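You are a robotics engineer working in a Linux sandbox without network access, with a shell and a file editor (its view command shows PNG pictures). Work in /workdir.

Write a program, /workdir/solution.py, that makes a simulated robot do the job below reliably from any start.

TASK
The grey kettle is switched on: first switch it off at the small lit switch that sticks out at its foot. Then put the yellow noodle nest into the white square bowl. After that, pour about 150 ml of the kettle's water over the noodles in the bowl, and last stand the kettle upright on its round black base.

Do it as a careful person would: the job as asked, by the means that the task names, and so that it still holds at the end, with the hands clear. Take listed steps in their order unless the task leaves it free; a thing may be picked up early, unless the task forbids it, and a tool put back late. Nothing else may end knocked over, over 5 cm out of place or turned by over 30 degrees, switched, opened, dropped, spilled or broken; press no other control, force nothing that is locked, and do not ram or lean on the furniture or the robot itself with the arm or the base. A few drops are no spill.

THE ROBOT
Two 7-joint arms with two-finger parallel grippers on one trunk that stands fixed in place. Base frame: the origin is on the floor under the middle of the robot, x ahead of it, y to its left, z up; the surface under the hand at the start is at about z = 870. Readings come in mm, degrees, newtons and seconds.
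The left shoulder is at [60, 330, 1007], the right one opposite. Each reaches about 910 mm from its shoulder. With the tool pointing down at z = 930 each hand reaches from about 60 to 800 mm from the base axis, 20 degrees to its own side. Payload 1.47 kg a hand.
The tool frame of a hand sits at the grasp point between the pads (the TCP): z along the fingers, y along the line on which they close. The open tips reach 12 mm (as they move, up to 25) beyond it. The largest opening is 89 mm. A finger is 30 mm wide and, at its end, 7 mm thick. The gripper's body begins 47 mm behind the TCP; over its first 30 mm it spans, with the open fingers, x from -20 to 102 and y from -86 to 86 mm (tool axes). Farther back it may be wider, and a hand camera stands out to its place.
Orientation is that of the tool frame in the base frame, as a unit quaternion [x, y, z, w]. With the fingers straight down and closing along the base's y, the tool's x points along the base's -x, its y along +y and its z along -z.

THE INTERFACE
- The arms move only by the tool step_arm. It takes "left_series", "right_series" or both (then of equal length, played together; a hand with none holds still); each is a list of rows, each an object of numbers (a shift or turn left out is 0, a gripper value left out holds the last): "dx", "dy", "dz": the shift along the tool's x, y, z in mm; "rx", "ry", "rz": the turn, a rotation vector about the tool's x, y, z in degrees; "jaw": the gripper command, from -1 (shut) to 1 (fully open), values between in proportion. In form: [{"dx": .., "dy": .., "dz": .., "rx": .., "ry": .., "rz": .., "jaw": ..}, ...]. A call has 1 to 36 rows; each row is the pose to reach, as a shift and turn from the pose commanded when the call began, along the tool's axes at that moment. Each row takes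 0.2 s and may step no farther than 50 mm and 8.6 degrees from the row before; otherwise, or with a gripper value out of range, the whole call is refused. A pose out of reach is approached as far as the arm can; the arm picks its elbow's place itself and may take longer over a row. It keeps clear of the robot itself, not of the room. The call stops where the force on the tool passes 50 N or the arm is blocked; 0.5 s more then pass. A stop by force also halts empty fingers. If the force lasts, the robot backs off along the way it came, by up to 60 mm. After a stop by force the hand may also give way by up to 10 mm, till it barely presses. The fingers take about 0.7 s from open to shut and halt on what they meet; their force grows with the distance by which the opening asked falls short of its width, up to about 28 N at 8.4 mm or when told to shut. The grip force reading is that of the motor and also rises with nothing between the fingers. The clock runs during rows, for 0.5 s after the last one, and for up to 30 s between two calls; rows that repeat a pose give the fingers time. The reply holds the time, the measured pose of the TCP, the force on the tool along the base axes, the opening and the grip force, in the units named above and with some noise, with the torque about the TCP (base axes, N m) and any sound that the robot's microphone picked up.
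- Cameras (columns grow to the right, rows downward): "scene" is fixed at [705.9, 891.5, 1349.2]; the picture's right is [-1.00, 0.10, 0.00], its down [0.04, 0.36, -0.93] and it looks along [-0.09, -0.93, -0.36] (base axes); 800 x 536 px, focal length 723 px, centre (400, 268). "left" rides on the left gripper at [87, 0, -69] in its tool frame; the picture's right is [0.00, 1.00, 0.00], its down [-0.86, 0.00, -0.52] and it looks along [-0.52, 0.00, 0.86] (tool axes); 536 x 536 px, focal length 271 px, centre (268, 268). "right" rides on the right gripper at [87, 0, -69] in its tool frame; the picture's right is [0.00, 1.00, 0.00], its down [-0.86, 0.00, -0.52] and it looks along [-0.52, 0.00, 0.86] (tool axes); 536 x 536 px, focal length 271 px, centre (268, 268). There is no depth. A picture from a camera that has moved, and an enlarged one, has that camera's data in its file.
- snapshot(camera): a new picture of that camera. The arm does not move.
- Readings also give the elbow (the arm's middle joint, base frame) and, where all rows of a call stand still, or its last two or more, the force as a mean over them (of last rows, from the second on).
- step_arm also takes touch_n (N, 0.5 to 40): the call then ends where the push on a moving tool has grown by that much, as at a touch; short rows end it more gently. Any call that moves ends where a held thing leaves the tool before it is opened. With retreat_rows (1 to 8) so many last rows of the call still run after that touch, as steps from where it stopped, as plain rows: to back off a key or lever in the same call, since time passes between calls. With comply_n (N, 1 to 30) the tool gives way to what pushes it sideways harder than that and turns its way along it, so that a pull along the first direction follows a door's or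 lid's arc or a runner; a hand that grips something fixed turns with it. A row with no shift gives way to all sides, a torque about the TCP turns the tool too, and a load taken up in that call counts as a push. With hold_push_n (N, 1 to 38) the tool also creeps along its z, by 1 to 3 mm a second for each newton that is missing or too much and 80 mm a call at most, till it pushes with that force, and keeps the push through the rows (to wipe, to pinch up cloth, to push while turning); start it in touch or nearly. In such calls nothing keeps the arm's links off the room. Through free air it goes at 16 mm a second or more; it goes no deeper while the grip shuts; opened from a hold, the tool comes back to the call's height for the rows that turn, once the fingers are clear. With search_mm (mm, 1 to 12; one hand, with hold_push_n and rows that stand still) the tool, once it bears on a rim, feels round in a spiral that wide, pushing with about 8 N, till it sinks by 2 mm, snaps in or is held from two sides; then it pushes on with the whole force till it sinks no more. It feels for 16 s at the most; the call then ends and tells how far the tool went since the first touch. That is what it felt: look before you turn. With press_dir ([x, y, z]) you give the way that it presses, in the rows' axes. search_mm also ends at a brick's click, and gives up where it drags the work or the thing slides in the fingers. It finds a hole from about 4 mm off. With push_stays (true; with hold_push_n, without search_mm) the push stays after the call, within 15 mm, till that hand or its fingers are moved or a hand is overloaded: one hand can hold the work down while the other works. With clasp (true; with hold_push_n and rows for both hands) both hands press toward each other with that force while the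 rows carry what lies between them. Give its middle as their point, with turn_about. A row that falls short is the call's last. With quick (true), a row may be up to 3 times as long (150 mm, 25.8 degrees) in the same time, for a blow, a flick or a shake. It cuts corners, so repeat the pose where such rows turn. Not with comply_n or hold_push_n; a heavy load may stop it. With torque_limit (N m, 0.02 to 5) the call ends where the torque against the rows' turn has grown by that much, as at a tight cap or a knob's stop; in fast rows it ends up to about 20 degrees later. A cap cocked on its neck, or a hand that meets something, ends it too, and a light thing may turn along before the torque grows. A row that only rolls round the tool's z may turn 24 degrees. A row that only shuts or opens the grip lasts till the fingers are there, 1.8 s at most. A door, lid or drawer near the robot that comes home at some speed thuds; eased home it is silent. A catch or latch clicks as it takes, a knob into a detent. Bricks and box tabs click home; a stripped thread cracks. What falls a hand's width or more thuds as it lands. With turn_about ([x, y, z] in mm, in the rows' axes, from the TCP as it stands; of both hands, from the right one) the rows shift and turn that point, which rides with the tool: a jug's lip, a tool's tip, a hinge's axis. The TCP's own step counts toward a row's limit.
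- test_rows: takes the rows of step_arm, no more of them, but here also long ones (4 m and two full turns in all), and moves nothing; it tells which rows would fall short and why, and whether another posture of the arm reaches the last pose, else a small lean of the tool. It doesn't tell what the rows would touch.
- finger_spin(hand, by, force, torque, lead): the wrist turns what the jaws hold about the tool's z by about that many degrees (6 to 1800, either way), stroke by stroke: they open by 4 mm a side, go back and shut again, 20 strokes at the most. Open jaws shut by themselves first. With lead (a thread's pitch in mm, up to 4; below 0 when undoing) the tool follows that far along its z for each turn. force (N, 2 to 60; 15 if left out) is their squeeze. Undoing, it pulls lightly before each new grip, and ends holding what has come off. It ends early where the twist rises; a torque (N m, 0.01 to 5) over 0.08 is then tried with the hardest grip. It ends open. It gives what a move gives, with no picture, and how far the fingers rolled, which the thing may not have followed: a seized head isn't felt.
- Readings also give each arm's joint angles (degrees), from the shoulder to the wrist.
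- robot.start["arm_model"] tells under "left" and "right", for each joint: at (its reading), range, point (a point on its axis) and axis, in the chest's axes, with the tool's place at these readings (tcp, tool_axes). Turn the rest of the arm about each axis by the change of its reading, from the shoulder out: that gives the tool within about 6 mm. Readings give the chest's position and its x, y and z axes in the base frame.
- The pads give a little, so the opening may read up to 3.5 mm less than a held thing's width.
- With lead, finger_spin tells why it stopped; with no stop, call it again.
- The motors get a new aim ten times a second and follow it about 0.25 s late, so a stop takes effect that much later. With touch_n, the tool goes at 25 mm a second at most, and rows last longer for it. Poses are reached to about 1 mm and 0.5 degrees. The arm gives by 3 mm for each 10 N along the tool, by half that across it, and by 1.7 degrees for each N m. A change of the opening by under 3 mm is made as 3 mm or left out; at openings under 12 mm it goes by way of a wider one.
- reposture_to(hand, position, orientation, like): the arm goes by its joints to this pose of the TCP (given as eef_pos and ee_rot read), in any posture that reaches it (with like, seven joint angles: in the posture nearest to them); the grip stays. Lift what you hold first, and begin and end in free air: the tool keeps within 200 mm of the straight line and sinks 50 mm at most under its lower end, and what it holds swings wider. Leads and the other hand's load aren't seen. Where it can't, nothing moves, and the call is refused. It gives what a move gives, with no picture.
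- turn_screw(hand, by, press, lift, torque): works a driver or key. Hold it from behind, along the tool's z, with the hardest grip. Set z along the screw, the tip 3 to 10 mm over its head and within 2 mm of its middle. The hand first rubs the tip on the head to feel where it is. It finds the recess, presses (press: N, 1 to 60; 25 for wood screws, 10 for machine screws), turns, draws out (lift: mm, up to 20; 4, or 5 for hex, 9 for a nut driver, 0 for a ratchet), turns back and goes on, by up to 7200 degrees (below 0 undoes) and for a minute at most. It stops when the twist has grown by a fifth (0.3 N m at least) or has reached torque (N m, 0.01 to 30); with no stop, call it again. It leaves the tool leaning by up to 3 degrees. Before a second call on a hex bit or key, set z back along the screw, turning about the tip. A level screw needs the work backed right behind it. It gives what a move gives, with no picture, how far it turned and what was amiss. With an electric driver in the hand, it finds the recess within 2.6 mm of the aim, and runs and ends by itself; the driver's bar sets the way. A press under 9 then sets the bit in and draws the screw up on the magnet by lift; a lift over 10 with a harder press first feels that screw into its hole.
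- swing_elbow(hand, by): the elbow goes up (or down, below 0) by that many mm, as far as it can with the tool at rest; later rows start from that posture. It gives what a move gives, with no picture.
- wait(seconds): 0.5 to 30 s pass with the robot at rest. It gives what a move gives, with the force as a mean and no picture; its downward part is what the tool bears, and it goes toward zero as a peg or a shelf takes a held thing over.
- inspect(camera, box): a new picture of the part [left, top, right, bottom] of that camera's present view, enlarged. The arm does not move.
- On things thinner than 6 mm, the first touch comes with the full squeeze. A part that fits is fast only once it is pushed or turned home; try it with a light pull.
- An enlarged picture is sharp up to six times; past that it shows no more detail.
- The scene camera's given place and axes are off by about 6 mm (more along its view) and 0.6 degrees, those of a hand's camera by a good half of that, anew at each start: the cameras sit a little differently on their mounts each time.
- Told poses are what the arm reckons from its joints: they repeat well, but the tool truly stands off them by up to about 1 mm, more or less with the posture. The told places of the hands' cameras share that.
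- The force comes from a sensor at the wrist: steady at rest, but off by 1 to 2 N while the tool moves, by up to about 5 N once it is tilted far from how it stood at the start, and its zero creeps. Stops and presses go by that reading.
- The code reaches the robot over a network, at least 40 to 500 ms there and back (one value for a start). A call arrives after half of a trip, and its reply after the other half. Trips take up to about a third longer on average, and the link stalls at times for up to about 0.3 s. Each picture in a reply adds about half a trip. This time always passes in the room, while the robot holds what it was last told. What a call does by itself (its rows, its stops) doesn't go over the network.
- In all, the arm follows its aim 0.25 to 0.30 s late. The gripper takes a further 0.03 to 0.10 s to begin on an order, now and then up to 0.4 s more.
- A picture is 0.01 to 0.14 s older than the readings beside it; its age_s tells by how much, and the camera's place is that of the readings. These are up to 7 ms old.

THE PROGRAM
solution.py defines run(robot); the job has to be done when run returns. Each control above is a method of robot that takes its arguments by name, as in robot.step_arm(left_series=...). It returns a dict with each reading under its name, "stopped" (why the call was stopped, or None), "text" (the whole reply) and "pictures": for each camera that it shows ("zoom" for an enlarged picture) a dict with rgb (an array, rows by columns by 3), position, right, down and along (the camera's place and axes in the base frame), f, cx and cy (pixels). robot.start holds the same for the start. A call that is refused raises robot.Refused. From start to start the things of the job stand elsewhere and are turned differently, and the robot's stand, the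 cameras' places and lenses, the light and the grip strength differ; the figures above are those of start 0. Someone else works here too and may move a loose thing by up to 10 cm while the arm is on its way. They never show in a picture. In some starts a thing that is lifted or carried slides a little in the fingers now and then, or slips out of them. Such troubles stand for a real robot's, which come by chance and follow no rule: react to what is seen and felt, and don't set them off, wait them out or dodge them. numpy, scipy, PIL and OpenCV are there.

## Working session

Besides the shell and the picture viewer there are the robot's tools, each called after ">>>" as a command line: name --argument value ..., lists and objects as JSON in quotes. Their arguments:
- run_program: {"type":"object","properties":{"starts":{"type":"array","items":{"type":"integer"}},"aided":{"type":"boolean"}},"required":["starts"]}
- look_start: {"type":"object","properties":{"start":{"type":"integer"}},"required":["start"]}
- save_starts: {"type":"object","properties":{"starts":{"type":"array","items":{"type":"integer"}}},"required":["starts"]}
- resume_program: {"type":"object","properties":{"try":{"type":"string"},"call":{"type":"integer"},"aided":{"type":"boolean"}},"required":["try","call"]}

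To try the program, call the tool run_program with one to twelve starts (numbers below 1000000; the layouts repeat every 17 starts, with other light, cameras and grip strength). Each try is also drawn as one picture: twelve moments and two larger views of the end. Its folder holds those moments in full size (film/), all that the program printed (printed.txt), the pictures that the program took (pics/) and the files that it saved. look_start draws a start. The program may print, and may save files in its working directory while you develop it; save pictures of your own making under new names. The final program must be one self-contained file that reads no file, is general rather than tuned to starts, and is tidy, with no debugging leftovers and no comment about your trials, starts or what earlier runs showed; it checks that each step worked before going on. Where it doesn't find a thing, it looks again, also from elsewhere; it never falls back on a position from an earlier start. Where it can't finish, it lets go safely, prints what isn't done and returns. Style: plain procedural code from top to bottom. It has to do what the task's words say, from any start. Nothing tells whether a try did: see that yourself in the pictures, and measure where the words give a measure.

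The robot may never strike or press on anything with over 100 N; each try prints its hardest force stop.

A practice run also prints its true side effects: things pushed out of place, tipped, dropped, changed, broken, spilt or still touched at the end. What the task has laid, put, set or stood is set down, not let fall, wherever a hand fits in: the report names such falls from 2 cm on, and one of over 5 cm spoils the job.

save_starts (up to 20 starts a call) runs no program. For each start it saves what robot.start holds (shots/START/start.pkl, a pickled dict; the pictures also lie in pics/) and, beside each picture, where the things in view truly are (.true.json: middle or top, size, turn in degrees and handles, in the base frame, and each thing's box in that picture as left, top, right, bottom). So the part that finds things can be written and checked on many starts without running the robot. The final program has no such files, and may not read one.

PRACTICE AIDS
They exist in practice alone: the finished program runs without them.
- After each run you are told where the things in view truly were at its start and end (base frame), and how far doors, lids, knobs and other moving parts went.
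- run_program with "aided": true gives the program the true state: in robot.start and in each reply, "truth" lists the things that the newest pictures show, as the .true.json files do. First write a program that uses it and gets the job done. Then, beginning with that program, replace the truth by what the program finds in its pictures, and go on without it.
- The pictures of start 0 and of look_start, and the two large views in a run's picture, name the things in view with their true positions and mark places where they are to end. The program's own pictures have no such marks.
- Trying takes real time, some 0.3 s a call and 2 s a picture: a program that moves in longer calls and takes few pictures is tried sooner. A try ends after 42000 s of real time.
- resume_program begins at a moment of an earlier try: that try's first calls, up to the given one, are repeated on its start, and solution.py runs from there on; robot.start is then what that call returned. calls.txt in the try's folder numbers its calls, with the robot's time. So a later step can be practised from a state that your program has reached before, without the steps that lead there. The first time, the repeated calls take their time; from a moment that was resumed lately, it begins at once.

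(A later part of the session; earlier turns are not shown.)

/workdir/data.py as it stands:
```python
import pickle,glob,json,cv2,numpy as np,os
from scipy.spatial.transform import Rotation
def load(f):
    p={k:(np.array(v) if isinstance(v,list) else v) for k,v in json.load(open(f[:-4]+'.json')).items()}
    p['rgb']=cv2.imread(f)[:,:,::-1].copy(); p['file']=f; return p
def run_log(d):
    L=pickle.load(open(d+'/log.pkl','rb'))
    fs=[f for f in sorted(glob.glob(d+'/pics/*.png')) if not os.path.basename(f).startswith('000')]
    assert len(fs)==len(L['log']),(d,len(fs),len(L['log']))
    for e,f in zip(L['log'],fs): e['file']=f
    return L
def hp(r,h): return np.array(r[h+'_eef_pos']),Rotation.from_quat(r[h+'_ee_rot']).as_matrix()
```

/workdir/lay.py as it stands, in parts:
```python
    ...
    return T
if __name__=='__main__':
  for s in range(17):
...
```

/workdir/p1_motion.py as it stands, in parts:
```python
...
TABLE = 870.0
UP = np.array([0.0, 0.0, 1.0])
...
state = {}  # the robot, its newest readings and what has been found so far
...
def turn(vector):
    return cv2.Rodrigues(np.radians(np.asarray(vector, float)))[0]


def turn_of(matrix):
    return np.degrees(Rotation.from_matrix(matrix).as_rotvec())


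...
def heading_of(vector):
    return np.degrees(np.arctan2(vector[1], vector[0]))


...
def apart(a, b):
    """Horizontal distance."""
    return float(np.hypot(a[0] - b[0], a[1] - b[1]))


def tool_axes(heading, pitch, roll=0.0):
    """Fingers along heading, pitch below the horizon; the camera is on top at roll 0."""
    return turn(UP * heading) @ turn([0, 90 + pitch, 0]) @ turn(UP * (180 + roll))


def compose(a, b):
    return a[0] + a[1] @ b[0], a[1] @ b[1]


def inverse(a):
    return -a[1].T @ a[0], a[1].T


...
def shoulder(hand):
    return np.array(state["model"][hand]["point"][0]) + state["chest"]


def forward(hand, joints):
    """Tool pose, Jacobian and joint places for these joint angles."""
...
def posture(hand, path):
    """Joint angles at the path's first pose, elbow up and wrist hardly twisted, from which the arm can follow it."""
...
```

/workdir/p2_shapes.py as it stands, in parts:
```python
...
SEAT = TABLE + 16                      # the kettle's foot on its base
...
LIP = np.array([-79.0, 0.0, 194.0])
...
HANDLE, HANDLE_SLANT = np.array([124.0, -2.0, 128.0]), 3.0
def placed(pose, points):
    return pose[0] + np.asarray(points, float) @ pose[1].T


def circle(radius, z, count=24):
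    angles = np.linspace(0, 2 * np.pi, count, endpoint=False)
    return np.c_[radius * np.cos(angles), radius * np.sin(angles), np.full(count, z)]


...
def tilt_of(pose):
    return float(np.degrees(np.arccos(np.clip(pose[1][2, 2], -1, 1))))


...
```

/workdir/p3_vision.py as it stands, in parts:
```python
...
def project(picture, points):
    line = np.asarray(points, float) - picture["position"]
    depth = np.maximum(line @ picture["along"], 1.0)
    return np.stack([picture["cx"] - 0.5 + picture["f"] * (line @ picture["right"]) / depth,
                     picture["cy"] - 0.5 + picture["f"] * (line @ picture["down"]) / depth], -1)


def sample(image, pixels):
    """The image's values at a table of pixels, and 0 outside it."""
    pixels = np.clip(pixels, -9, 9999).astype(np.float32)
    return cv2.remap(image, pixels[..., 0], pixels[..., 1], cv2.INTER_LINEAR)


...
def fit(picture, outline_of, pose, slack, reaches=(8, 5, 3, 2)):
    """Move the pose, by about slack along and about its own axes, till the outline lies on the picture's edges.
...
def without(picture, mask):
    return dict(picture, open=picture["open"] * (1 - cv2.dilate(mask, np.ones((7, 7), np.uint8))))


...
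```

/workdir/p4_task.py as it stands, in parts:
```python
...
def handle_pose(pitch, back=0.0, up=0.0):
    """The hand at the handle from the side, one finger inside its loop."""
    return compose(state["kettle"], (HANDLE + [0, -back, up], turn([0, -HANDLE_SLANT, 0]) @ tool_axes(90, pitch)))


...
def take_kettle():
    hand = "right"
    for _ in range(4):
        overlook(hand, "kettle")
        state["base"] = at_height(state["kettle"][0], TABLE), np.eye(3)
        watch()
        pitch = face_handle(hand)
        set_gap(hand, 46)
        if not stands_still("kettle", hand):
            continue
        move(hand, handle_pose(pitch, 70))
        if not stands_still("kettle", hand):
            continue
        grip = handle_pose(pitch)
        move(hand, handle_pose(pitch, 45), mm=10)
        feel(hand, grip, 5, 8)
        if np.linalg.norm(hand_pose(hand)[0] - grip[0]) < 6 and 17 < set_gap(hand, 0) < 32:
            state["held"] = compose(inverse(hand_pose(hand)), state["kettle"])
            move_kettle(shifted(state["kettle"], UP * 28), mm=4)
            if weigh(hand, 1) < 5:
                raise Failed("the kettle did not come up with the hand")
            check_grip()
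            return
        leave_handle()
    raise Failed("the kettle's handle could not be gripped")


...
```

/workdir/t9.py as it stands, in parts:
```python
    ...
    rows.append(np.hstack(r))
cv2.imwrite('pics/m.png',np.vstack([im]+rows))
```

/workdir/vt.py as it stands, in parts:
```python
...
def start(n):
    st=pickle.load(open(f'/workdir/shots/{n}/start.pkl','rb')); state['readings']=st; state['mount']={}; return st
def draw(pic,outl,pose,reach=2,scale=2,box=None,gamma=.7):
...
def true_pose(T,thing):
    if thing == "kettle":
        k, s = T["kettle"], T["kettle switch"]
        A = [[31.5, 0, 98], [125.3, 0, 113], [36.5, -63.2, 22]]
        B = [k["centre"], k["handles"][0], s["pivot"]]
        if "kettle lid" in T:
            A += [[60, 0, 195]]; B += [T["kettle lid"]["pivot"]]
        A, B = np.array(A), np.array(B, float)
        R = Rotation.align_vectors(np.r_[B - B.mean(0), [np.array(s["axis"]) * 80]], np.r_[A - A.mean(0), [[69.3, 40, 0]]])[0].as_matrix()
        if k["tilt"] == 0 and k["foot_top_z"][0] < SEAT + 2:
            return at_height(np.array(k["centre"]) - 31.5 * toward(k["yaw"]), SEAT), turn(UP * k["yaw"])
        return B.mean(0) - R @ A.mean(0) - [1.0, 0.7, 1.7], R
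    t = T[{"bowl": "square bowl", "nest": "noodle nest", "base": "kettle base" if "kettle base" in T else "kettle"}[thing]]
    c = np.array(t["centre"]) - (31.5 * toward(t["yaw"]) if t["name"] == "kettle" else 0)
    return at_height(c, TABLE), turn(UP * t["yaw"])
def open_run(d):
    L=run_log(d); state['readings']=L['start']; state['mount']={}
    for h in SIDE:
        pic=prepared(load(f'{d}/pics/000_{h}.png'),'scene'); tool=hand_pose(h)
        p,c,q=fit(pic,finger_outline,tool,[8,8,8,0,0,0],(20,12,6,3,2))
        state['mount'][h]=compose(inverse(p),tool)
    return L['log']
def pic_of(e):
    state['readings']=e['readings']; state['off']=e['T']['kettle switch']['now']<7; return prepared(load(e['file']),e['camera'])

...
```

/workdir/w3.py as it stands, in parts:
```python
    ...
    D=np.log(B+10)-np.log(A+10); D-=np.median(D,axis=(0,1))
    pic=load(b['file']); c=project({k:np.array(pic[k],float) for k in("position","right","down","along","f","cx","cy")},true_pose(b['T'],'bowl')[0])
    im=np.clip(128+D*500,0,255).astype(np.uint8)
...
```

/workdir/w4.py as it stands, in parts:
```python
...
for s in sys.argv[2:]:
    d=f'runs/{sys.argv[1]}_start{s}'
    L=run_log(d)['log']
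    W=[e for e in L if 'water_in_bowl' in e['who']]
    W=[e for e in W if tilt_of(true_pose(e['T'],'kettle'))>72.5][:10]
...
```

```bash
cd /workdir; cat > w7.py <<'E'
exec(open('vt.py').read())
HEIGHTS=np.arange(8,62,0.5)
def wall(count=120):
    out=circle(1,0,count); out/=np.linalg.norm(out,5,axis=1,keepdims=True)
    return out[None]*np.interp(HEIGHTS,[5,69],[41,55])[:,None,None]+UP*HEIGHTS[:,None,None]
def unwrap(e):
    pic=pic_of(e); p2=without(pic,pic['yellow'])
    pose,seen,q=fit(p2,bowl_outline,e['belief']['bowl'],[10,10,1,0,0,8],(16,10,6,4,3))
    W=wall(240); eye=placed(inverse(pose),pic['position'])
    k=int(round(heading_of(-eye)/1.5)); W=np.roll(W,-k+60,axis=1)[:,:120]
    cross=W+(eye-W)*((69-W[...,2])/(eye[2]-W[...,2]))[...,None]
    vis=np.linalg.norm(cross[...,:2],5,axis=-1)<54
    px=project(pic,placed(pose,W))
    return sample(cv2.GaussianBlur(pic['rgb'],(0,0),1),px),vis&(sample(p2['open'],px)>.99),(seen,q,eye)
if __name__=='__main__':
  rows=[]
  for s in sys.argv[2:]:
    L=open_run(f'runs/{sys.argv[1]}_start{s}')
    W=[e for e in L if 'water_in_bowl' in e['who']]
    ref,rv,info=unwrap(W[1]); print(s,info)
    row=[];row2=[]
    for e in W[-9:-1]:
        c,v,info=unwrap(e); n=e['T']['noodle nest']
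        im=np.clip(c/np.median(c[v])*150,0,255); im[~v]=0
        t=np.log(c+10); t=t[...,1]*.5+t[...,2]*.5-t[...,0]; t=128+(t-np.median(t[-20:][v[-20:]]))*1200; t[~v]=0
        a=cv2.resize(np.uint8(im[::-1,:,::-1]),None,fx=2,fy=1.5); b=cv2.resize(np.uint8(np.clip(np.dstack([t]*3)[::-1],0,255)),None,fx=2,fy=1.5)
        cv2.putText(a,f"{s} {n['centre'][2]-870:.0f}",(2,14),0,.5,(0,255,255),1)
        y=int((61.5-(n['centre'][2]-870+4.6))*3); cv2.line(b,(0,y),(12,y),(0,0,255),1); cv2.line(b,(228,y),(240,y),(0,0,255),1)
        row.append(a); row2.append(b)
    rows+= [np.hstack(row),np.hstack(row2)]
  cv2.imwrite('pics/m.png',np.vstack(rows))
E
python3 w7.py 022 17 18 21 22 23
```

```text
17 (1.0, 0.8375, array([ 57. , 327.6, 326.9]))
18 (1.0, 0.9125, array([304.4,  32. , 327.5]))
21 (1.0, 0.9125, array([163.8, 307.9, 329.9]))
22 (0.9625, 0.5974025974025974, array([262.2, 231.2, 327.5]))
23 (0.975, 0.47435897435897434, array([326.1,  49.8, 326.9]))
```

View /workdir/pics/m.png

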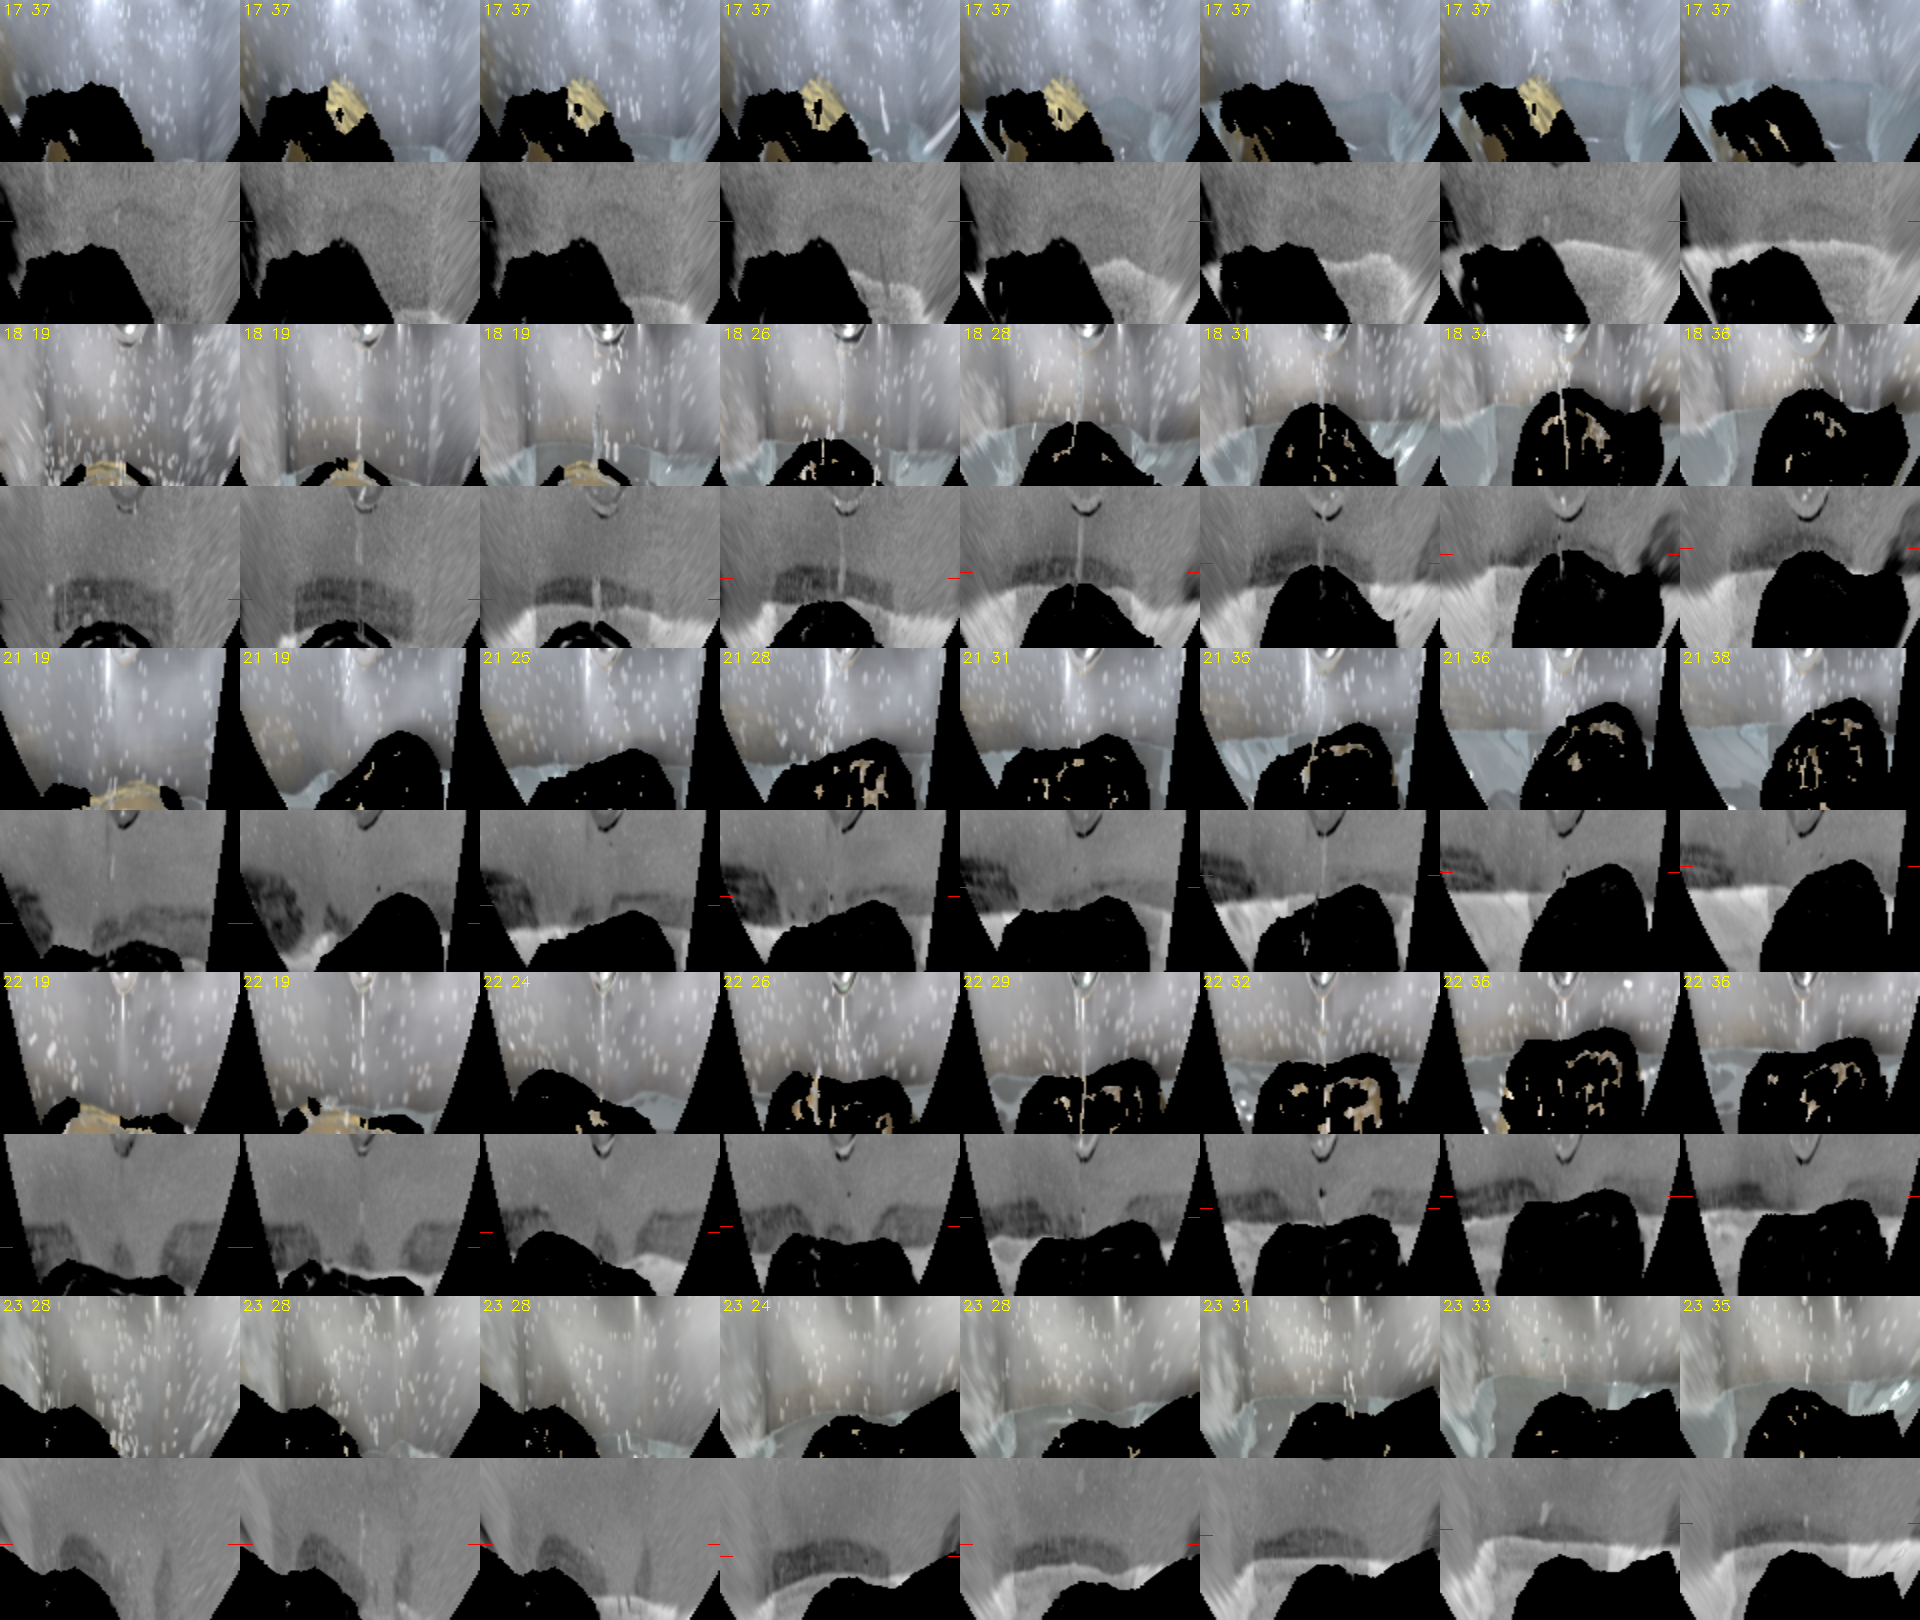

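```bash
cd /workdir; cat > w8.py <<'E'
exec(open('vt.py').read())
def rim_shape(count):
    out=circle(1,0,count); return out/np.linalg.norm(out,5,axis=1,keepdims=True)
def level(picture,bowl,floor=41):
    heights=np.arange(8,62,0.5)
    wall=rim_shape(180)*np.interp(heights,[5,69],[floor,55])[:,None,None]+UP*heights[:,None,None]
    eye=placed(inverse(bowl),picture['position'])
    at_rim=wall+(eye-wall)*((69-wall[...,2])/(eye[2]-wall[...,2]))[...,None]
    red,green,blue=cv2.split(np.log(cv2.GaussianBlur(picture['rgb'],(0,0),1.5)+10))
    pixels=project(picture,placed(bowl,wall))
    tint=sample((green+blue)/2-red,pixels)
    seen=(np.linalg.norm(at_rim[...,:2],5,axis=-1)<53)&(sample(picture['open'],pixels)>.99)
    tint-=np.median(tint[-20:][seen[-20:]])
    wet=np.where(seen,np.clip(tint/0.05,0,1),np.nan)
    n=6
    step=sum(wet[k:k-2*n]-wet[k+n:k-n if k<n else None] for k in range(n))/n
    step=np.nan_to_num(step)
    lines=heights[step.argmax(axis=0)+n]-.25
    good=step.max(axis=0)>0.65
    return lines[good],np.flatnonzero(good)
if __name__=='__main__':
  R=[]
  for s in sys.argv[2:]:
    L=open_run(f'runs/{sys.argv[1]}_start{s}')
    W=[e for e in L if 'water_in_bowl' in e['who']]
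    out=[]
    for k,e in enumerate(W):
        pic=pic_of(e); p2=without(pic,pic['yellow'])
        pose,seen,q=fit(p2,bowl_outline,e['belief']['bowl'],[10,10,1,0,0,8],(16,10,6,4,3))
        l,c=level(p2,pose); n=e['T']['noodle nest']; z=n['centre'][2]-870
        if len(l) or k>len(W)-9: out.append(f"{z:.0f}:{np.median(l) if len(l) else 0:.1f}({len(l)})")
        if z>22 and min(n['tilt'],180-n['tilt'])<6 and len(l)>4: R.append((z,np.median(l),k>=len(W)-2,int(s),q))
    print(s,len(W),' '.join(out))
  R=np.array(R); d=R[:,1]-R[:,0]; print(d.mean(),d.std(), d[R[:,2]>0].mean(), d[R[:,2]>0].std(),np.polyfit(R[:,0],R[:,1],1))
  print([ (int(s),round(d[R[:,3]==s].mean(),1),round(R[R[:,3]==s,4].mean(),2)) for s in np.unique(R[:,3])])
E
time python3 w8.py 022 17 18 21 22 23 24 27 31 32 33 46
```

```text
17 21 37:10.8(3) 37:14.8(3) 37:19.2(5) 37:28.2(17) 37:29.0(20) 37:35.2(24) 37:34.8(51) 38:36.8(43)
18 17 19:11.8(5) 19:17.2(23) 26:18.5(26) 28:22.0(26) 31:28.2(35) 34:27.8(28) 36:27.2(19) 36:36.8(57)
21 18 19:19.8(7) 25:21.8(19) 28:22.2(11) 31:27.0(14) 35:31.2(23) 36:33.8(29) 38:35.2(30) 39:38.8(19)
22 19 19:14.2(6) 24:20.0(12) 26:0.0(0) 29:24.8(2) 32:31.2(2) 36:33.8(3) 36:35.5(6) 37:37.2(12)
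23 14 28:0.0(0) 28:13.2(15) 24:19.5(12) 28:25.8(14) 31:27.2(15) 33:32.8(26) 35:33.2(39) 35:37.8(99)
24 19 19:0.0(0) 19:13.8(1) 24:23.8(1) 26:23.2(2) 29:27.2(1) 32:29.8(15) 34:34.2(3) 35:35.2(21)
27 12 19:0.0(0) 19:19.2(2) 23:22.8(7) 27:25.0(6) 30:28.5(12) 34:30.8(23) 35:0.0(0) 36:36.2(15)
31 18 20:12.2(2) 19:13.2(20) 19:19.5(32) 25:24.2(32) 29:25.8(33) 32:28.2(33) 35:30.2(36) 35:35.2(38) 37:37.2(46)
32 17 19:0.0(0) 25:22.2(2) 28:23.8(13) 31:26.8(18) 34:33.2(27) 36:34.8(27) 37:35.2(36) 38:38.2(69)
33 19 22:54.8(1) 19:32.0(2) 19:19.2(10) 23:19.5(6) 27:24.8(21) 31:24.8(8) 33:29.8(4) 37:36.0(14) 38:34.8(25) 39:39.8(38)
46 19 19:11.2(9) 19:19.2(16) 26:19.2(15) 29:24.2(16) 32:28.8(17) 34:31.2(34) 36:35.2(44) 37:38.2(75)
-2.4339622641509435 2.4126978085863007 -0.7368421052631579 2.3346273288349333 [  1.2 -10. ]
[(17, np.float64(-1.2), np.float64(0.78)), (18, np.float64(-5.1), np.float64(0.82)), (21, np.float64(-3.1), np.float64(0.86)), (22, np.float64(-0.1), np.float64(0.65)), (23, np.float64(-1.6), np.float64(0.62)), (24, np.float64(-1.0), np.float64(0.75)), (27, np.float64(-1.4), np.float64(0.72)), (31, np.float64(-2.0), np.float64(0.66)), (32, np.float64(-2.0), np.float64(0.69)), (33, np.float64(-2.6), np.float64(0.8)), (46, np.float64(-2.8), np.float64(0.91))]
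real	0m7.720s
user	0m7.376s
sys	0m0.176s
```

```bash
cd /workdir; cat > w9.py <<'E'
exec(open('vt.py').read())
for s in sys.argv[2:]:
    L=run_log(f'runs/{sys.argv[1]}_start{s}')['log']
    C=[e for e in L if 'check_grip' in e['who']]
    print('==',s)
    h0=C[0]['held']
    for e,n in zip(C,[L[L.index(c)+1] if False else L[[id(x) for x in L].index(id(c))+1] for c in C]):
        hand=hp(e['readings'],'right'); t=true_pose(e['T'],'kettle')
        H=(HANDLE,np.eye(3))
        d=compose(inverse(compose(compose(hand,h0),H)),compose(t,H))
        b=compose(inverse(compose(compose(hand,h0),H)),compose(compose(hand,n['held'] or h0),H))
        lip=placed(compose(hand,n['held'] or h0),LIP)-placed(t,LIP)
        print(f"  tilt {tilt_of(t):4.0f} gap {e['readings']['right_finger_gap']} true",d[0],turn_of(d[1]),' est',b[0],turn_of(b[1]),' liperr',lip)
E
python3 w9.py 022 17 18 21 22 23 24 27 31 32 33 46
```

```text
== 17
  tilt    1 gap 23.2 true [-0.1  1.9 -1.2] [ 0.9 -0.3 -0.2]  est [-1.9  0.5 -2.6] [ 0.7  0.2 -0.5]  liperr [-0.1  1.2  0.5]
  tilt    3 gap 25.3 true [-0.8  2.  -1.1] [-0.  -3.1  1.3]  est [-5.1  0.2 -0. ] [-0.5 -3.8  0.4]  liperr [ 1.2  5.2 -1.7]
  tilt   51 gap 23.2 true [-1.9  2.  -1.4] [0.1 0.4 1.2]  est [-5.2  1.8  5.7] [-0.9 -3.3  0.4]  liperr [ 3.6  0.2 -9.4]
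  tilt   50 gap 22.8 true [-2.3  1.9 -1.8] [-0.1  0.7  0.9]  est [-5.3  2.1 -2.5] [0.4 2.1 0.4]  liperr [1.  4.4 1.9]
  tilt    2 gap 23.2 true [ 0.3  1.8 -2.9] [0.3 0.1 0.7]  est [-1.9  0.6 -2.9] [ 0.  -0.   0.6]  liperr [-0.5  2.3 -0.4]
  tilt    0 gap 23.2 true [ 0.3  1.8 -2.3] [ 0.2 -0.1  0.5]  est [-2.  -0.4 -2.8] [0.1 0.1 0.2]  liperr [-1.1  2.   0.3]
  tilt    0 gap 23.2 true [ 0.1  1.5 -2.5] [ 0.3 -0.   0.4]  est [-2.2  0.1 -2.9] [-0.1  0.   0.2]  liperr [-0.3  2.3 -0.3]
== 18
  tilt    1 gap 23.2 true [ 1.2  3.2 -1.6] [ 1.2 -0.2  1.1]  est [-1.7  2.5 -5.2] [0.4 0.1 0.7]  liperr [ 1.4  2.5 -2.7]
  tilt    3 gap 26.0 true [ 1.   2.7 -2.2] [-0.2 -3.5  2.8]  est [-1.9  2.  -1.3] [-1.3 -4.2  1.6]  liperr [ 4.   4.3 -1.8]
  tilt   51 gap 23.2 true [-0.4  3.1 -2.7] [-0.3  0.3  2.6]  est [ 2.4  4.2 -8.2] [-0.   0.2  2.5]  liperr [ 2.5 -6.  -1.7]
  tilt   54 gap 22.9 true [-0.3  2.6 -1.9] [-0.1  0.8  2.4]  est [  5.1   3.5 -10.4] [-0.3 -0.2  2.7]  liperr [  2.  -12.2  -3.6]
  tilt    0 gap 23.2 true [ 1.6  2.  -6.5] [-0.1 -0.1  1.6]  est [  0.1   2.8 -10.7] [-0.9  0.2  1.7]  liperr [ 1.7  1.1 -3.2]
  tilt    1 gap 23.2 true [ 1.7  2.5 -6.2] [ 0.  -0.2  2.1]  est [-1.2  2.4 -9.2] [-0.8 -0.1  2.1]  liperr [ 0.7  2.8 -2.7]
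  tilt    1 gap 23.2 true [ 1.7  2.2 -7.1] [0.3 0.1 2. ]  est [-1.9  1.5 -8.4] [-0.6 -0.4  2.1]  liperr [ 0.2  4.2 -2.9]
== 21
  tilt    1 gap 23.5 true [ 3.8  2.  -1.5] [ 0.6 -0.5  0.4]  est [ 0.3  0.5 -5.1] [-0.1 -0.5 -0. ]  liperr [ 0.7  3.5 -3.8]
  tilt    1 gap 24.1 true [ 3.1  1.4 -1.3] [ 0.1 -1.3  1.1]  est [ 0.1  0.6 -5.3] [-1.1 -1.  -0.4]  liperr [ 5.   3.7 -2.9]
  tilt   54 gap 22.9 true [ 2.   0.7 -6.2] [0.1 0.4 0.9]  est [ 1.8  1.5 -8.8] [-0.3  0.1  1.1]  liperr [ 1.2 -2.3 -2.4]
  tilt   54 gap 22.9 true [  2.5   0.4 -13.4] [-3.2  1.1 -0.3]  est [  3.    0.9 -13.8] [-4.6 -0.9  0.6]  liperr [-0.5 -5.3 -6. ]
  tilt    1 gap 23.2 true [  4.9   2.4 -14.5] [-5.3  0.3  1.7]  est [  2.4   1.8 -19.5] [-6.   0.5  1.7]  liperr [ 0.6  2.3 -4.2]
  tilt    0 gap 23.2 true [  5.4   2.7 -15. ] [-5.8  0.2  2.3]  est [  2.    1.4 -19.1] [-6.4  0.4  2.1]  liperr [ 0.6  3.2 -3.7]
  tilt    1 gap 23.2 true [  5.    2.9 -14.7] [-5.6  0.3  2.6]  est [  1.8   0.9 -18.8] [-6.5  0.4  2.3]  liperr [ 0.9  3.  -3.9]
== 22
  tilt    0 gap 23.1 true [ 1.3  1.  -1.2] [ 0.6 -0.  -0.1]  est [-1.3 -2.2 -0.4] [ 0.5 -0.2 -0.8]  liperr [-0.4  2.8  0.2]
  tilt    1 gap 23.9 true [ 0.7  0.9 -1.1] [ 0.2 -1.   0.5]  est [-0.7 -1.6 -2.7] [-0.2 -0.9 -1.5]  liperr [ 4.7  2.  -1.4]
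  tilt   54 gap 22.9 true [-0.6  0.9 -2.8] [ 0.5  0.2 -0.5]  est [ 0.6  1.2 -2.8] [ 0.  -1.3 -1.1]  liperr [ 3.4 -3.5 -3.5]
  tilt   53 gap 22.9 true [-0.   0.6 -3.1] [ 0.6  0.7 -0.8]  est [  0.3   1.9 -12.8] [ 1.7  2.6 -1.2]  liperr [ 2.  -3.8  0.4]
  tilt    3 gap 23.1 true [ 1.3  0.2 -4.8] [ 1.1 -0.  -1.3]  est [ 0.3  0.8 -7.4] [ 0.3  0.6 -1.4]  liperr [ 2.   0.3 -0.4]
  tilt    1 gap 23.1 true [ 2.  -0.1 -4.5] [ 1.   0.  -1.1]  est [ 0.1 -0.2 -5.5] [ 0.5  0.4 -1.3]  liperr [1.1 1.4 0.3]
  tilt    0 gap 23.1 true [ 1.4  0.6 -5. ] [ 1.   0.  -1.3]  est [-1.  -1.8 -4.1] [ 0.8  0.  -1.8]  liperr [-0.4  2.4  0.9]
== 23
  tilt    1 gap 23.1 true [ 0.9  0.8 -1.3] [ 0.5 -0.2 -0.1]  est [-2.5  1.9  1.5] [ 0.2 -0.9 -0.8]  liperr [4.  4.1 0.6]
  tilt    0 gap 24.1 true [ 0.5  0.9 -2. ] [-0.1 -0.9  0.6]  est [-3.3  5.9  4.2] [-1.3 -2.3  0.7]  liperr [5.4 5.7 1. ]
  tilt   52 gap 22.8 true [-0.8  1.1 -1.6] [-0.4  0.6  1.5]  est [-0.6  6.1 -6. ] [0.3 3.  1.3]  liperr [4.8 1.7 5.3]
  tilt   57 gap 22.8 true [-0.5  0.8 -1. ] [-0.4  0.7  1.1]  est [ 0.3  5.7 -7.1] [0.2 3.1 1. ]  liperr [4.7 0.2 4.7]
  tilt    3 gap 23.1 true [ 1.   1.  -2.2] [0.  0.  0.5]  est [-0.8  3.1 -0.9] [-0.5 -0.4 -0.3]  liperr [ 5.7  2.1 -0.2]
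  tilt    0 gap 23.1 true [ 0.7  0.4 -1.7] [ 0.  -0.3  0.3]  est [-2.5  2.   1.1] [-0.1 -0.8 -0.2]  liperr [3.7 3.8 1.2]
  tilt    1 gap 23.1 true [ 1.2  0.6 -2.2] [ 0.2 -0.1  0.4]  est [-3.4  1.3  2.6] [ 0.2 -1.2 -0.4]  liperr [3.2 5.8 1.1]
== 24
  tilt    0 gap 23.2 true [ 1.2 -0.8 -1.3] [ 0.4 -0.3  0.4]  est [-0.7 -2.4  0.6] [ 0.6 -0.9 -0.4]  liperr [ 1.2  2.7 -0.3]
  tilt    0 gap 23.7 true [ 1.8 -1.1 -0.8] [ 0.4 -1.   0.5]  est [ 0.5 -1.6 -0.9] [-0.3 -1.1 -1.7]  liperr [ 7.9  0.9 -0.3]
  tilt   54 gap 22.8 true [-0.1 -1.8 -4.6] [ 0.6  0.6 -0.1]  est [1.8 1.  3.3] [-1.3 -2.1 -0.9]  liperr [ 7.7 -0.8 -1.8]
  tilt   52 gap 22.8 true [ 0.3 -1.6 -4.6] [ 0.4  0.8 -0.3]  est [2.4 0.1 6.1] [-0.4 -1.1 -1.2]  liperr [6.1 3.1 2.6]
  tilt    1 gap 23.2 true [ 2.4 -1.9 -4.5] [ 0.2 -0.1  0.1]  est [-0.1 -3.  -2.4] [ 0.2 -0.9 -0.6]  liperr [ 1.6  3.5 -0.9]
  tilt    1 gap 23.2 true [ 1.8 -1.3 -5.2] [0.5 0.  0.4]  est [-0.2 -3.3 -3.1] [ 0.1 -0.8 -0.7]  liperr [ 2.3  2.9 -0.9]
  tilt    1 gap 23.2 true [ 1.8 -0.9 -5.3] [ 0.4 -0.1  0.5]  est [-0.5 -2.7 -2.8] [ 0.1 -0.9 -0.5]  liperr [ 1.9  3.2 -0.3]
== 27
  tilt    0 gap 23.1 true [ 0.8 -0.6 -1.5] [ 0.  -0.2 -0.3]  est [-0.3 -6.4 -6.6] [-0.4  0.  -1.5]  liperr [-0.9  0.7 -4.5]
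  tilt    1 gap 24.1 true [ 0.7 -0.4 -1.5] [-0.4 -1.2  0.8]  est [ -0.7  -6.6 -10.7] [-1.1 -0.2 -0.8]  liperr [ 0.2  0.2 -5.5]
  tilt   55 gap 22.8 true [-0.7 -0.6 -3.8] [-0.2  0.2  0.5]  est [ 2.6 -5.1 -7.3] [-0.9  5.2  0.1]  liperr [-2.5  5.4 15.9]
  tilt   59 gap 22.8 true [-0.2 -1.1 -3.4] [-0.3  0.9  0.3]  est [ 2.8 -5.6 -6.6] [-3.2 -1.7  1.2]  liperr [ -3.2 -11.2  -6.2]
  tilt    2 gap 23.1 true [ 1.4 -0.9 -4.1] [-1.5 -0.4  2.1]  est [ 0.8 -7.  -8.5] [-1.7 -0.3  0.8]  liperr [-1.2  0.8 -4.5]
  tilt    1 gap 23.1 true [ 1.3 -0.9 -4.8] [-1.3 -0.3  2. ]  est [ 0.1 -7.7 -9. ] [-2.  -0.1  0.3]  liperr [ 0.2  1.  -3.7]
  tilt    1 gap 23.1 true [ 1.3 -1.3 -4.3] [-1.  -0.1  1.7]  est [-0.3 -8.  -8.9] [-1.7  0.   0. ]  liperr [ 0.2  1.4 -4.1]
== 31
  tilt    1 gap 23.3 true [ 0.3  0.6 -1.4] [ 0.7 -0.1  0.9]  est [-0.8 -0.8 -2.8] [-0.  -0.6  0.8]  liperr [-0.2  1.6 -3.1]
  tilt    1 gap 24.0 true [ 0.   0.5 -1.5] [-0.1 -1.2  2. ]  est [-0.2 -0.8 -2.7] [-1.  -1.3  0.9]  liperr [ 3.1  1.5 -1.6]
  tilt   54 gap 22.8 true [-1.3  0.2 -1. ] [-0.1  0.4  1.8]  est [ 2.9 -1.4 -6.2] [-0.7 -0.6  1.8]  liperr [ 2.1 -8.5 -2.4]
  tilt   53 gap 22.8 true [-1.2  0.7 -1.4] [0.1 0.7 1.8]  est [ 4.8 -1.7 -7. ] [-1.4 -1.   2. ]  liperr [  2.3 -11.7  -3.6]
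  tilt    2 gap 23.3 true [ 0.4  0.8 -2.3] [ 0.  -0.1  1.7]  est [ 1.4 -2.8 -5.7] [-1.  -0.1  0.1]  liperr [ 2.9 -1.  -3.3]
  tilt    1 gap 23.3 true [ 0.   1.2 -2.1] [-0.1 -0.   2. ]  est [-0.3 -0.9 -4.6] [-0.8 -0.1  1.4]  liperr [ 1.2  0.5 -2.9]
  tilt    1 gap 23.3 true [ 0.5  1.  -2.2] [-0.1 -0.2  1.7]  est [-0.4 -0.5 -4.5] [-0.7 -0.2  1.6]  liperr [-0.4  0.9 -2.2]
== 32
  tilt    0 gap 23.0 true [ 1.6 -0.7 -1.2] [ 0.4 -0.6 -0.1]  est [-0.5  0.1 -0.3] [ 0.2 -0.9 -0.5]  liperr [ 2.4  2.3 -0. ]
  tilt    1 gap 23.8 true [ 2.  -0.7 -1.5] [ 0.2 -1.1  0.5]  est [-3.7  0.6  5. ] [-0.8 -3.3 -0.9]  liperr [ 7.2  8.  -1.2]
  tilt   52 gap 22.6 true [-0.1 -0.5 -1.3] [0.2 0.2 0.3]  est [0.5 3.4 4.4] [-0.1  0.9  0.5]  liperr [3.2 5.6 6.1]
  tilt   55 gap 22.6 true [-0.3 -0.3 -1.2] [0.2 0.8 0.4]  est [-0.6  3.9 -3. ] [1.2 1.6 0.4]  liperr [2.8 0.7 1.3]
  tilt    2 gap 23.0 true [ 1.7 -0.4 -2.1] [ 0.8 -0.1 -0.2]  est [-0.4  1.2 -1.6] [ 0.5 -0.5 -0.5]  liperr [ 3.4  2.4 -1. ]
  tilt    1 gap 23.0 true [ 1.7 -0.9 -2.3] [ 0.8 -0.1 -0.4]  est [-0.8 -0.4 -0.5] [ 0.6 -0.7 -0.8]  liperr [ 2.3  3.1 -0.3]
  tilt    0 gap 23.0 true [ 1.5 -0.7 -2. ] [ 1.  -0.3 -0.2]  est [-0.7 -0.6 -0.4] [ 0.6 -0.6 -0.8]  liperr [2.7 2.5 0.5]
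== 33
  tilt    1 gap 23.1 true [ 2.6 -1.1 -1.4] [ 0.3 -0.3 -0.2]  est [-2.1  3.2 -1.9] [ 0.2 -0.1 -0.1]  liperr [ 3.8  4.6 -0. ]
  tilt    1 gap 23.9 true [ 2.6 -1.3 -1.3] [-0.2 -1.1  0.8]  est [ 1.   3.1 -4.8] [-0.5 -1.  -0.1]  liperr [ 7.3  3.1 -3. ]
  tilt   54 gap 22.9 true [ 0.8 -1.6 -1.6] [0.1 0.4 0.2]  est [  5.    1.7 -14.9] [ 1.3 -0.7 -0.1]  liperr [  6.4 -14.7  -7.8]
  tilt   53 gap 22.9 true [ 1.1 -1.3 -1.3] [ 0.2  0.7 -0.1]  est [ 2.7  3.3 -8.7] [ 1.1  1.5 -0.4]  liperr [ 5.5 -4.4 -0.8]
  tilt    2 gap 23.1 true [ 3.2 -1.3 -7.5] [ 0.6 -0.1 -1.3]  est [-0.6  2.9 -9.8] [ 0.4  0.4 -1.2]  liperr [ 3.9  3.2 -0.4]
  tilt    1 gap 23.1 true [ 3.1 -1.5 -7.6] [ 0.6 -0.  -1.1]  est [-1.5  2.9 -9.1] [ 0.6  0.4 -1.1]  liperr [ 4.4  4.3 -0.2]
  tilt    0 gap 23.1 true [ 3.3 -1.8 -7.3] [ 0.6 -0.1 -1.2]  est [-1.6  2.9 -9. ] [ 0.4  0.4 -1.1]  liperr [ 4.5  4.5 -0.2]
== 46
  tilt    1 gap 23.2 true [ 2.4  0.  -1.5] [ 0.4 -0.4  0.7]  est [-1.9 -1.1 -0.7] [ 0.3 -0.8  0.2]  liperr [ 1.1  4.8 -0.5]
  tilt    0 gap 23.6 true [ 2.5  0.  -1.5] [ 0.3 -0.9  1.2]  est [-1.9 -1.1 -0.8] [-0.8 -1.5 -1.2]  liperr [ 8.8  4.5 -1.7]
  tilt   54 gap 22.8 true [ 0.6  0.2 -1.8] [0.5 0.3 0.9]  est [-0.9  4.9  3.7] [ 0.5 -1.6  1.2]  liperr [ 3.4  1.  -3.7]
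  tilt   52 gap 22.8 true [  1.4  -1.4 -11.8] [-2.7  0.8  0. ]  est [ 0.6  3.8 -2.6] [-2.4  1.1  0.9]  liperr [2.4 8.5 6. ]
  tilt    2 gap 23.2 true [  3.4   0.5 -14.7] [-4.9  0.2  0.9]  est [  0.6   2.6 -16.8] [-5.5  0.2  1. ]  liperr [ 2.6  2.7 -1.9]
  tilt    0 gap 23.2 true [  3.2   0.1 -14.1] [-5.  0.  1.]  est [  0.6   2.7 -17.3] [-5.8  0.3  1.3]  liperr [ 2.8  2.2 -2.1]
  tilt    1 gap 23.2 true [  3.3  -0.  -14. ] [-5.2 -0.1  1.5]  est [  0.9   2.8 -17.4] [-6.3  0.3  1.8]  liperr [ 3.2  1.9 -1.8]
  tilt    1 gap 23.2 true [  3.   -0.4 -14. ] [-5.5 -0.1  1.5]  est [  0.5   2.5 -17.4] [-6.4  0.3  2. ]  liperr [ 2.7  2.  -2. ]
```

```bash
cd /workdir
cat > w10.py <<'E'
exec(open('vt.py').read()); exec(open('p4_task.py').read())
st=start(0); state.update(model=st['arm_model'],chest=np.array(st['chest position']))
for k in ((860,-2),(860,49),(860,-102),(910,-52),(910,-2)):
    state['kettle']=(np.array([*k,SEAT]),turn(UP*-90))
    for pitch in (40,36,33,30,26):
        j=posture('right',[handle_pose(pitch)])
        if j is None: print(k,pitch,None); continue
        t,J,P=forward('right',j); s=shoulder('right')
        print(k,pitch,j.round(), 'elbow',P[3].round(),'wrist',P[5].round(),'r',[round(apart(p,s)) for p in (P[3],P[4],P[5],P[6],t[0])])
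for h,y in (('left',1),('right',-1)):
  for p in ([400,370],[300,560],[330,520],[280,600]):
    pose=(np.array([p[0],p[1]*y,TABLE+300.]),tool_axes(y*(heading_of(np.array(p)-[60,330])-10),65)); j=posture(h,[pose]); print(h,p,j if j is None else (j.round(),forward(h,j)[2][[3,5]].round()))
E
python3 w10.py
```

```text
(860, -2) 40 [ 24.  46. -13.  66. -19.  23.  32.] elbow [ 289. -241. 1175.] wrist [ 627. -160. 1125.] r [246, 592, 592, 714, 823]
(860, -2) 36 [ 26.  45. -17.  70. -21.  16.  36.] elbow [ 285. -236. 1178.] wrist [ 622. -166. 1112.] r [243, 586, 586, 708, 823]
(860, -2) 33 [ 29.  45. -22.  73. -22.  11.  40.] elbow [ 282. -229. 1178.] wrist [ 619. -170. 1102.] r [243, 581, 581, 704, 823]
(860, -2) 30 [ 33.  46. -28.  75. -21.   6.  42.] elbow [ 278. -218. 1176.] wrist [ 616. -173. 1091.] r [245, 578, 578, 700, 823]
(860, -2) 26 [ 39.  49. -37.  78. -11.  -1.  38.] elbow [ 273. -196. 1166.] wrist [ 610. -170. 1071.] r [251, 573, 573, 695, 823]
(860, 49) 40 [ 27.  51. -13.  57. -20.  28.  36.] elbow [ 296. -222. 1153.] wrist [ 629. -113. 1127.] r [260, 609, 609, 731, 838]
(860, 49) 36 [ 29.  50. -17.  62. -23.  21.  41.] elbow [ 290. -218. 1159.] wrist [ 624. -119. 1115.] r [256, 602, 602, 725, 838]
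(860, 49) 33 [ 31.  49. -21.  65. -26.  17.  45.] elbow [ 287. -214. 1161.] wrist [ 622. -124. 1106.] r [255, 598, 598, 720, 838]
(860, 49) 30 [ 34.  50. -26.  67. -27.  12.  49.] elbow [ 283. -207. 1161.] wrist [ 620. -128. 1098.] r [255, 595, 595, 717, 838]
(860, 49) 26 [ 39.  52. -35.  70. -26.   5.  54.] elbow [ 278. -191. 1156.] wrist [ 616. -132. 1085.] r [258, 590, 590, 712, 838]
(860, -102) 40 [ 15.  40. -10.  76. -13.  15.  19.] elbow [ 283. -280. 1198.] wrist [ 623. -246. 1119.] r [228, 569, 569, 692, 805]
(860, -102) 36 [ 18.  40. -14.  80. -13.   8.  22.] elbow [ 280. -274. 1200.] wrist [ 617. -249. 1103.] r [227, 562, 562, 685, 805]
(860, -102) 33 [ 20.  40. -18.  82. -12.   3.  22.] elbow [ 279. -266. 1199.] wrist [ 613. -251. 1091.] r [228, 558, 558, 681, 805]
(860, -102) 30 [ 24.  41. -22.  84.  -7.  -2.  20.] elbow [ 278. -256. 1196.] wrist [ 609. -249. 1077.] r [230, 554, 554, 677, 805]
(860, -102) 26 [ 27.  43. -26.  86.   4.  -9.  12.] elbow [ 279. -243. 1189.] wrist [ 604. -239. 1056.] r [235, 551, 551, 672, 805]
(910, -52) 40 [ 15.  58.  -8.  45. -12.  29.  20.] elbow [ 329. -264. 1118.] wrist [ 673. -197. 1119.] r [276, 627, 627, 750, 862]
(910, -52) 36 [ 17.  56. -11.  52. -14.  21.  24.] elbow [ 322. -262. 1130.] wrist [ 667. -202. 1104.] r [271, 621, 621, 744, 862]
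(910, -52) 33 [ 18.  55. -13.  56. -15.  15.  27.] elbow [ 319. -259. 1135.] wrist [ 664. -206. 1093.] r [269, 616, 616, 739, 862]
(910, -52) 30 [ 20.  54. -17.  59. -16.  10.  29.] elbow [ 317. -254. 1137.] wrist [ 661. -210. 1082.] r [268, 613, 613, 735, 862]
(910, -52) 26 [ 23.  55. -23.  62. -14.   3.  32.] elbow [ 315. -245. 1135.] wrist [ 658. -214. 1066.] r [269, 609, 609, 730, 862]
(910, -2) 40 None
(910, -2) 36 [ 20.  61. -11.  41. -16.  27.  28.] elbow [ 329. -244. 1102.] wrist [ 669. -157. 1107.] r [282, 633, 633, 756, 872]
(910, -2) 33 [ 21.  59. -14.  47. -18.  21.  32.] elbow [ 324. -242. 1112.] wrist [ 666. -162. 1096.] r [278, 629, 629, 752, 872]
(910, -2) 30 [ 23.  59. -17.  51. -19.  16.  36.] elbow [ 321. -239. 1117.] wrist [ 663. -166. 1086.] r [276, 625, 625, 748, 872]
(910, -2) 26 [ 25.  59. -23.  54. -21.   9.  41.] elbow [ 318. -232. 1119.] wrist [ 661. -173. 1073.] r [276, 621, 621, 743, 872]
left [400, 370] (array([ -8., -44.,  -2., 129.,   4.,  71., -13.]), array([[-102.,  310., 1256.],
       [ 228.,  363., 1362.]]))
left [300, 560] (array([-45., -45.,  -2., 130.,   4.,  71., -13.]), array([[ -63.,  210., 1250.],
       [ 167.,  451., 1362.]]))
left [330, 520] (array([-36., -46.,  -2., 130.,   4.,  72., -13.]), array([[ -81.,  229., 1249.],
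       [ 182.,  432., 1362.]]))
left [280, 600] (array([-52., -42.,  -2., 128.,   4.,  70., -13.]), array([[ -39.,  206., 1259.],
       [ 161.,  475., 1362.]]))
right [400, 370] (array([ -8., -44.,  -2., 129.,   4.,  71., -13.]), array([[-102., -310., 1256.],
       [ 228., -363., 1362.]]))
right [300, 560] (array([-45., -45.,  -2., 130.,   4.,  71., -13.]), array([[ -63., -210., 1250.],
       [ 167., -451., 1362.]]))
right [330, 520] (array([-36., -46.,  -2., 130.,   4.,  72., -13.]), array([[ -81., -229., 1249.],
       [ 182., -432., 1362.]]))
right [280, 600] (array([-52., -42.,  -2., 128.,   4.,  70., -13.]), array([[ -39., -206., 1259.],
       [ 161., -475., 1362.]]))
```

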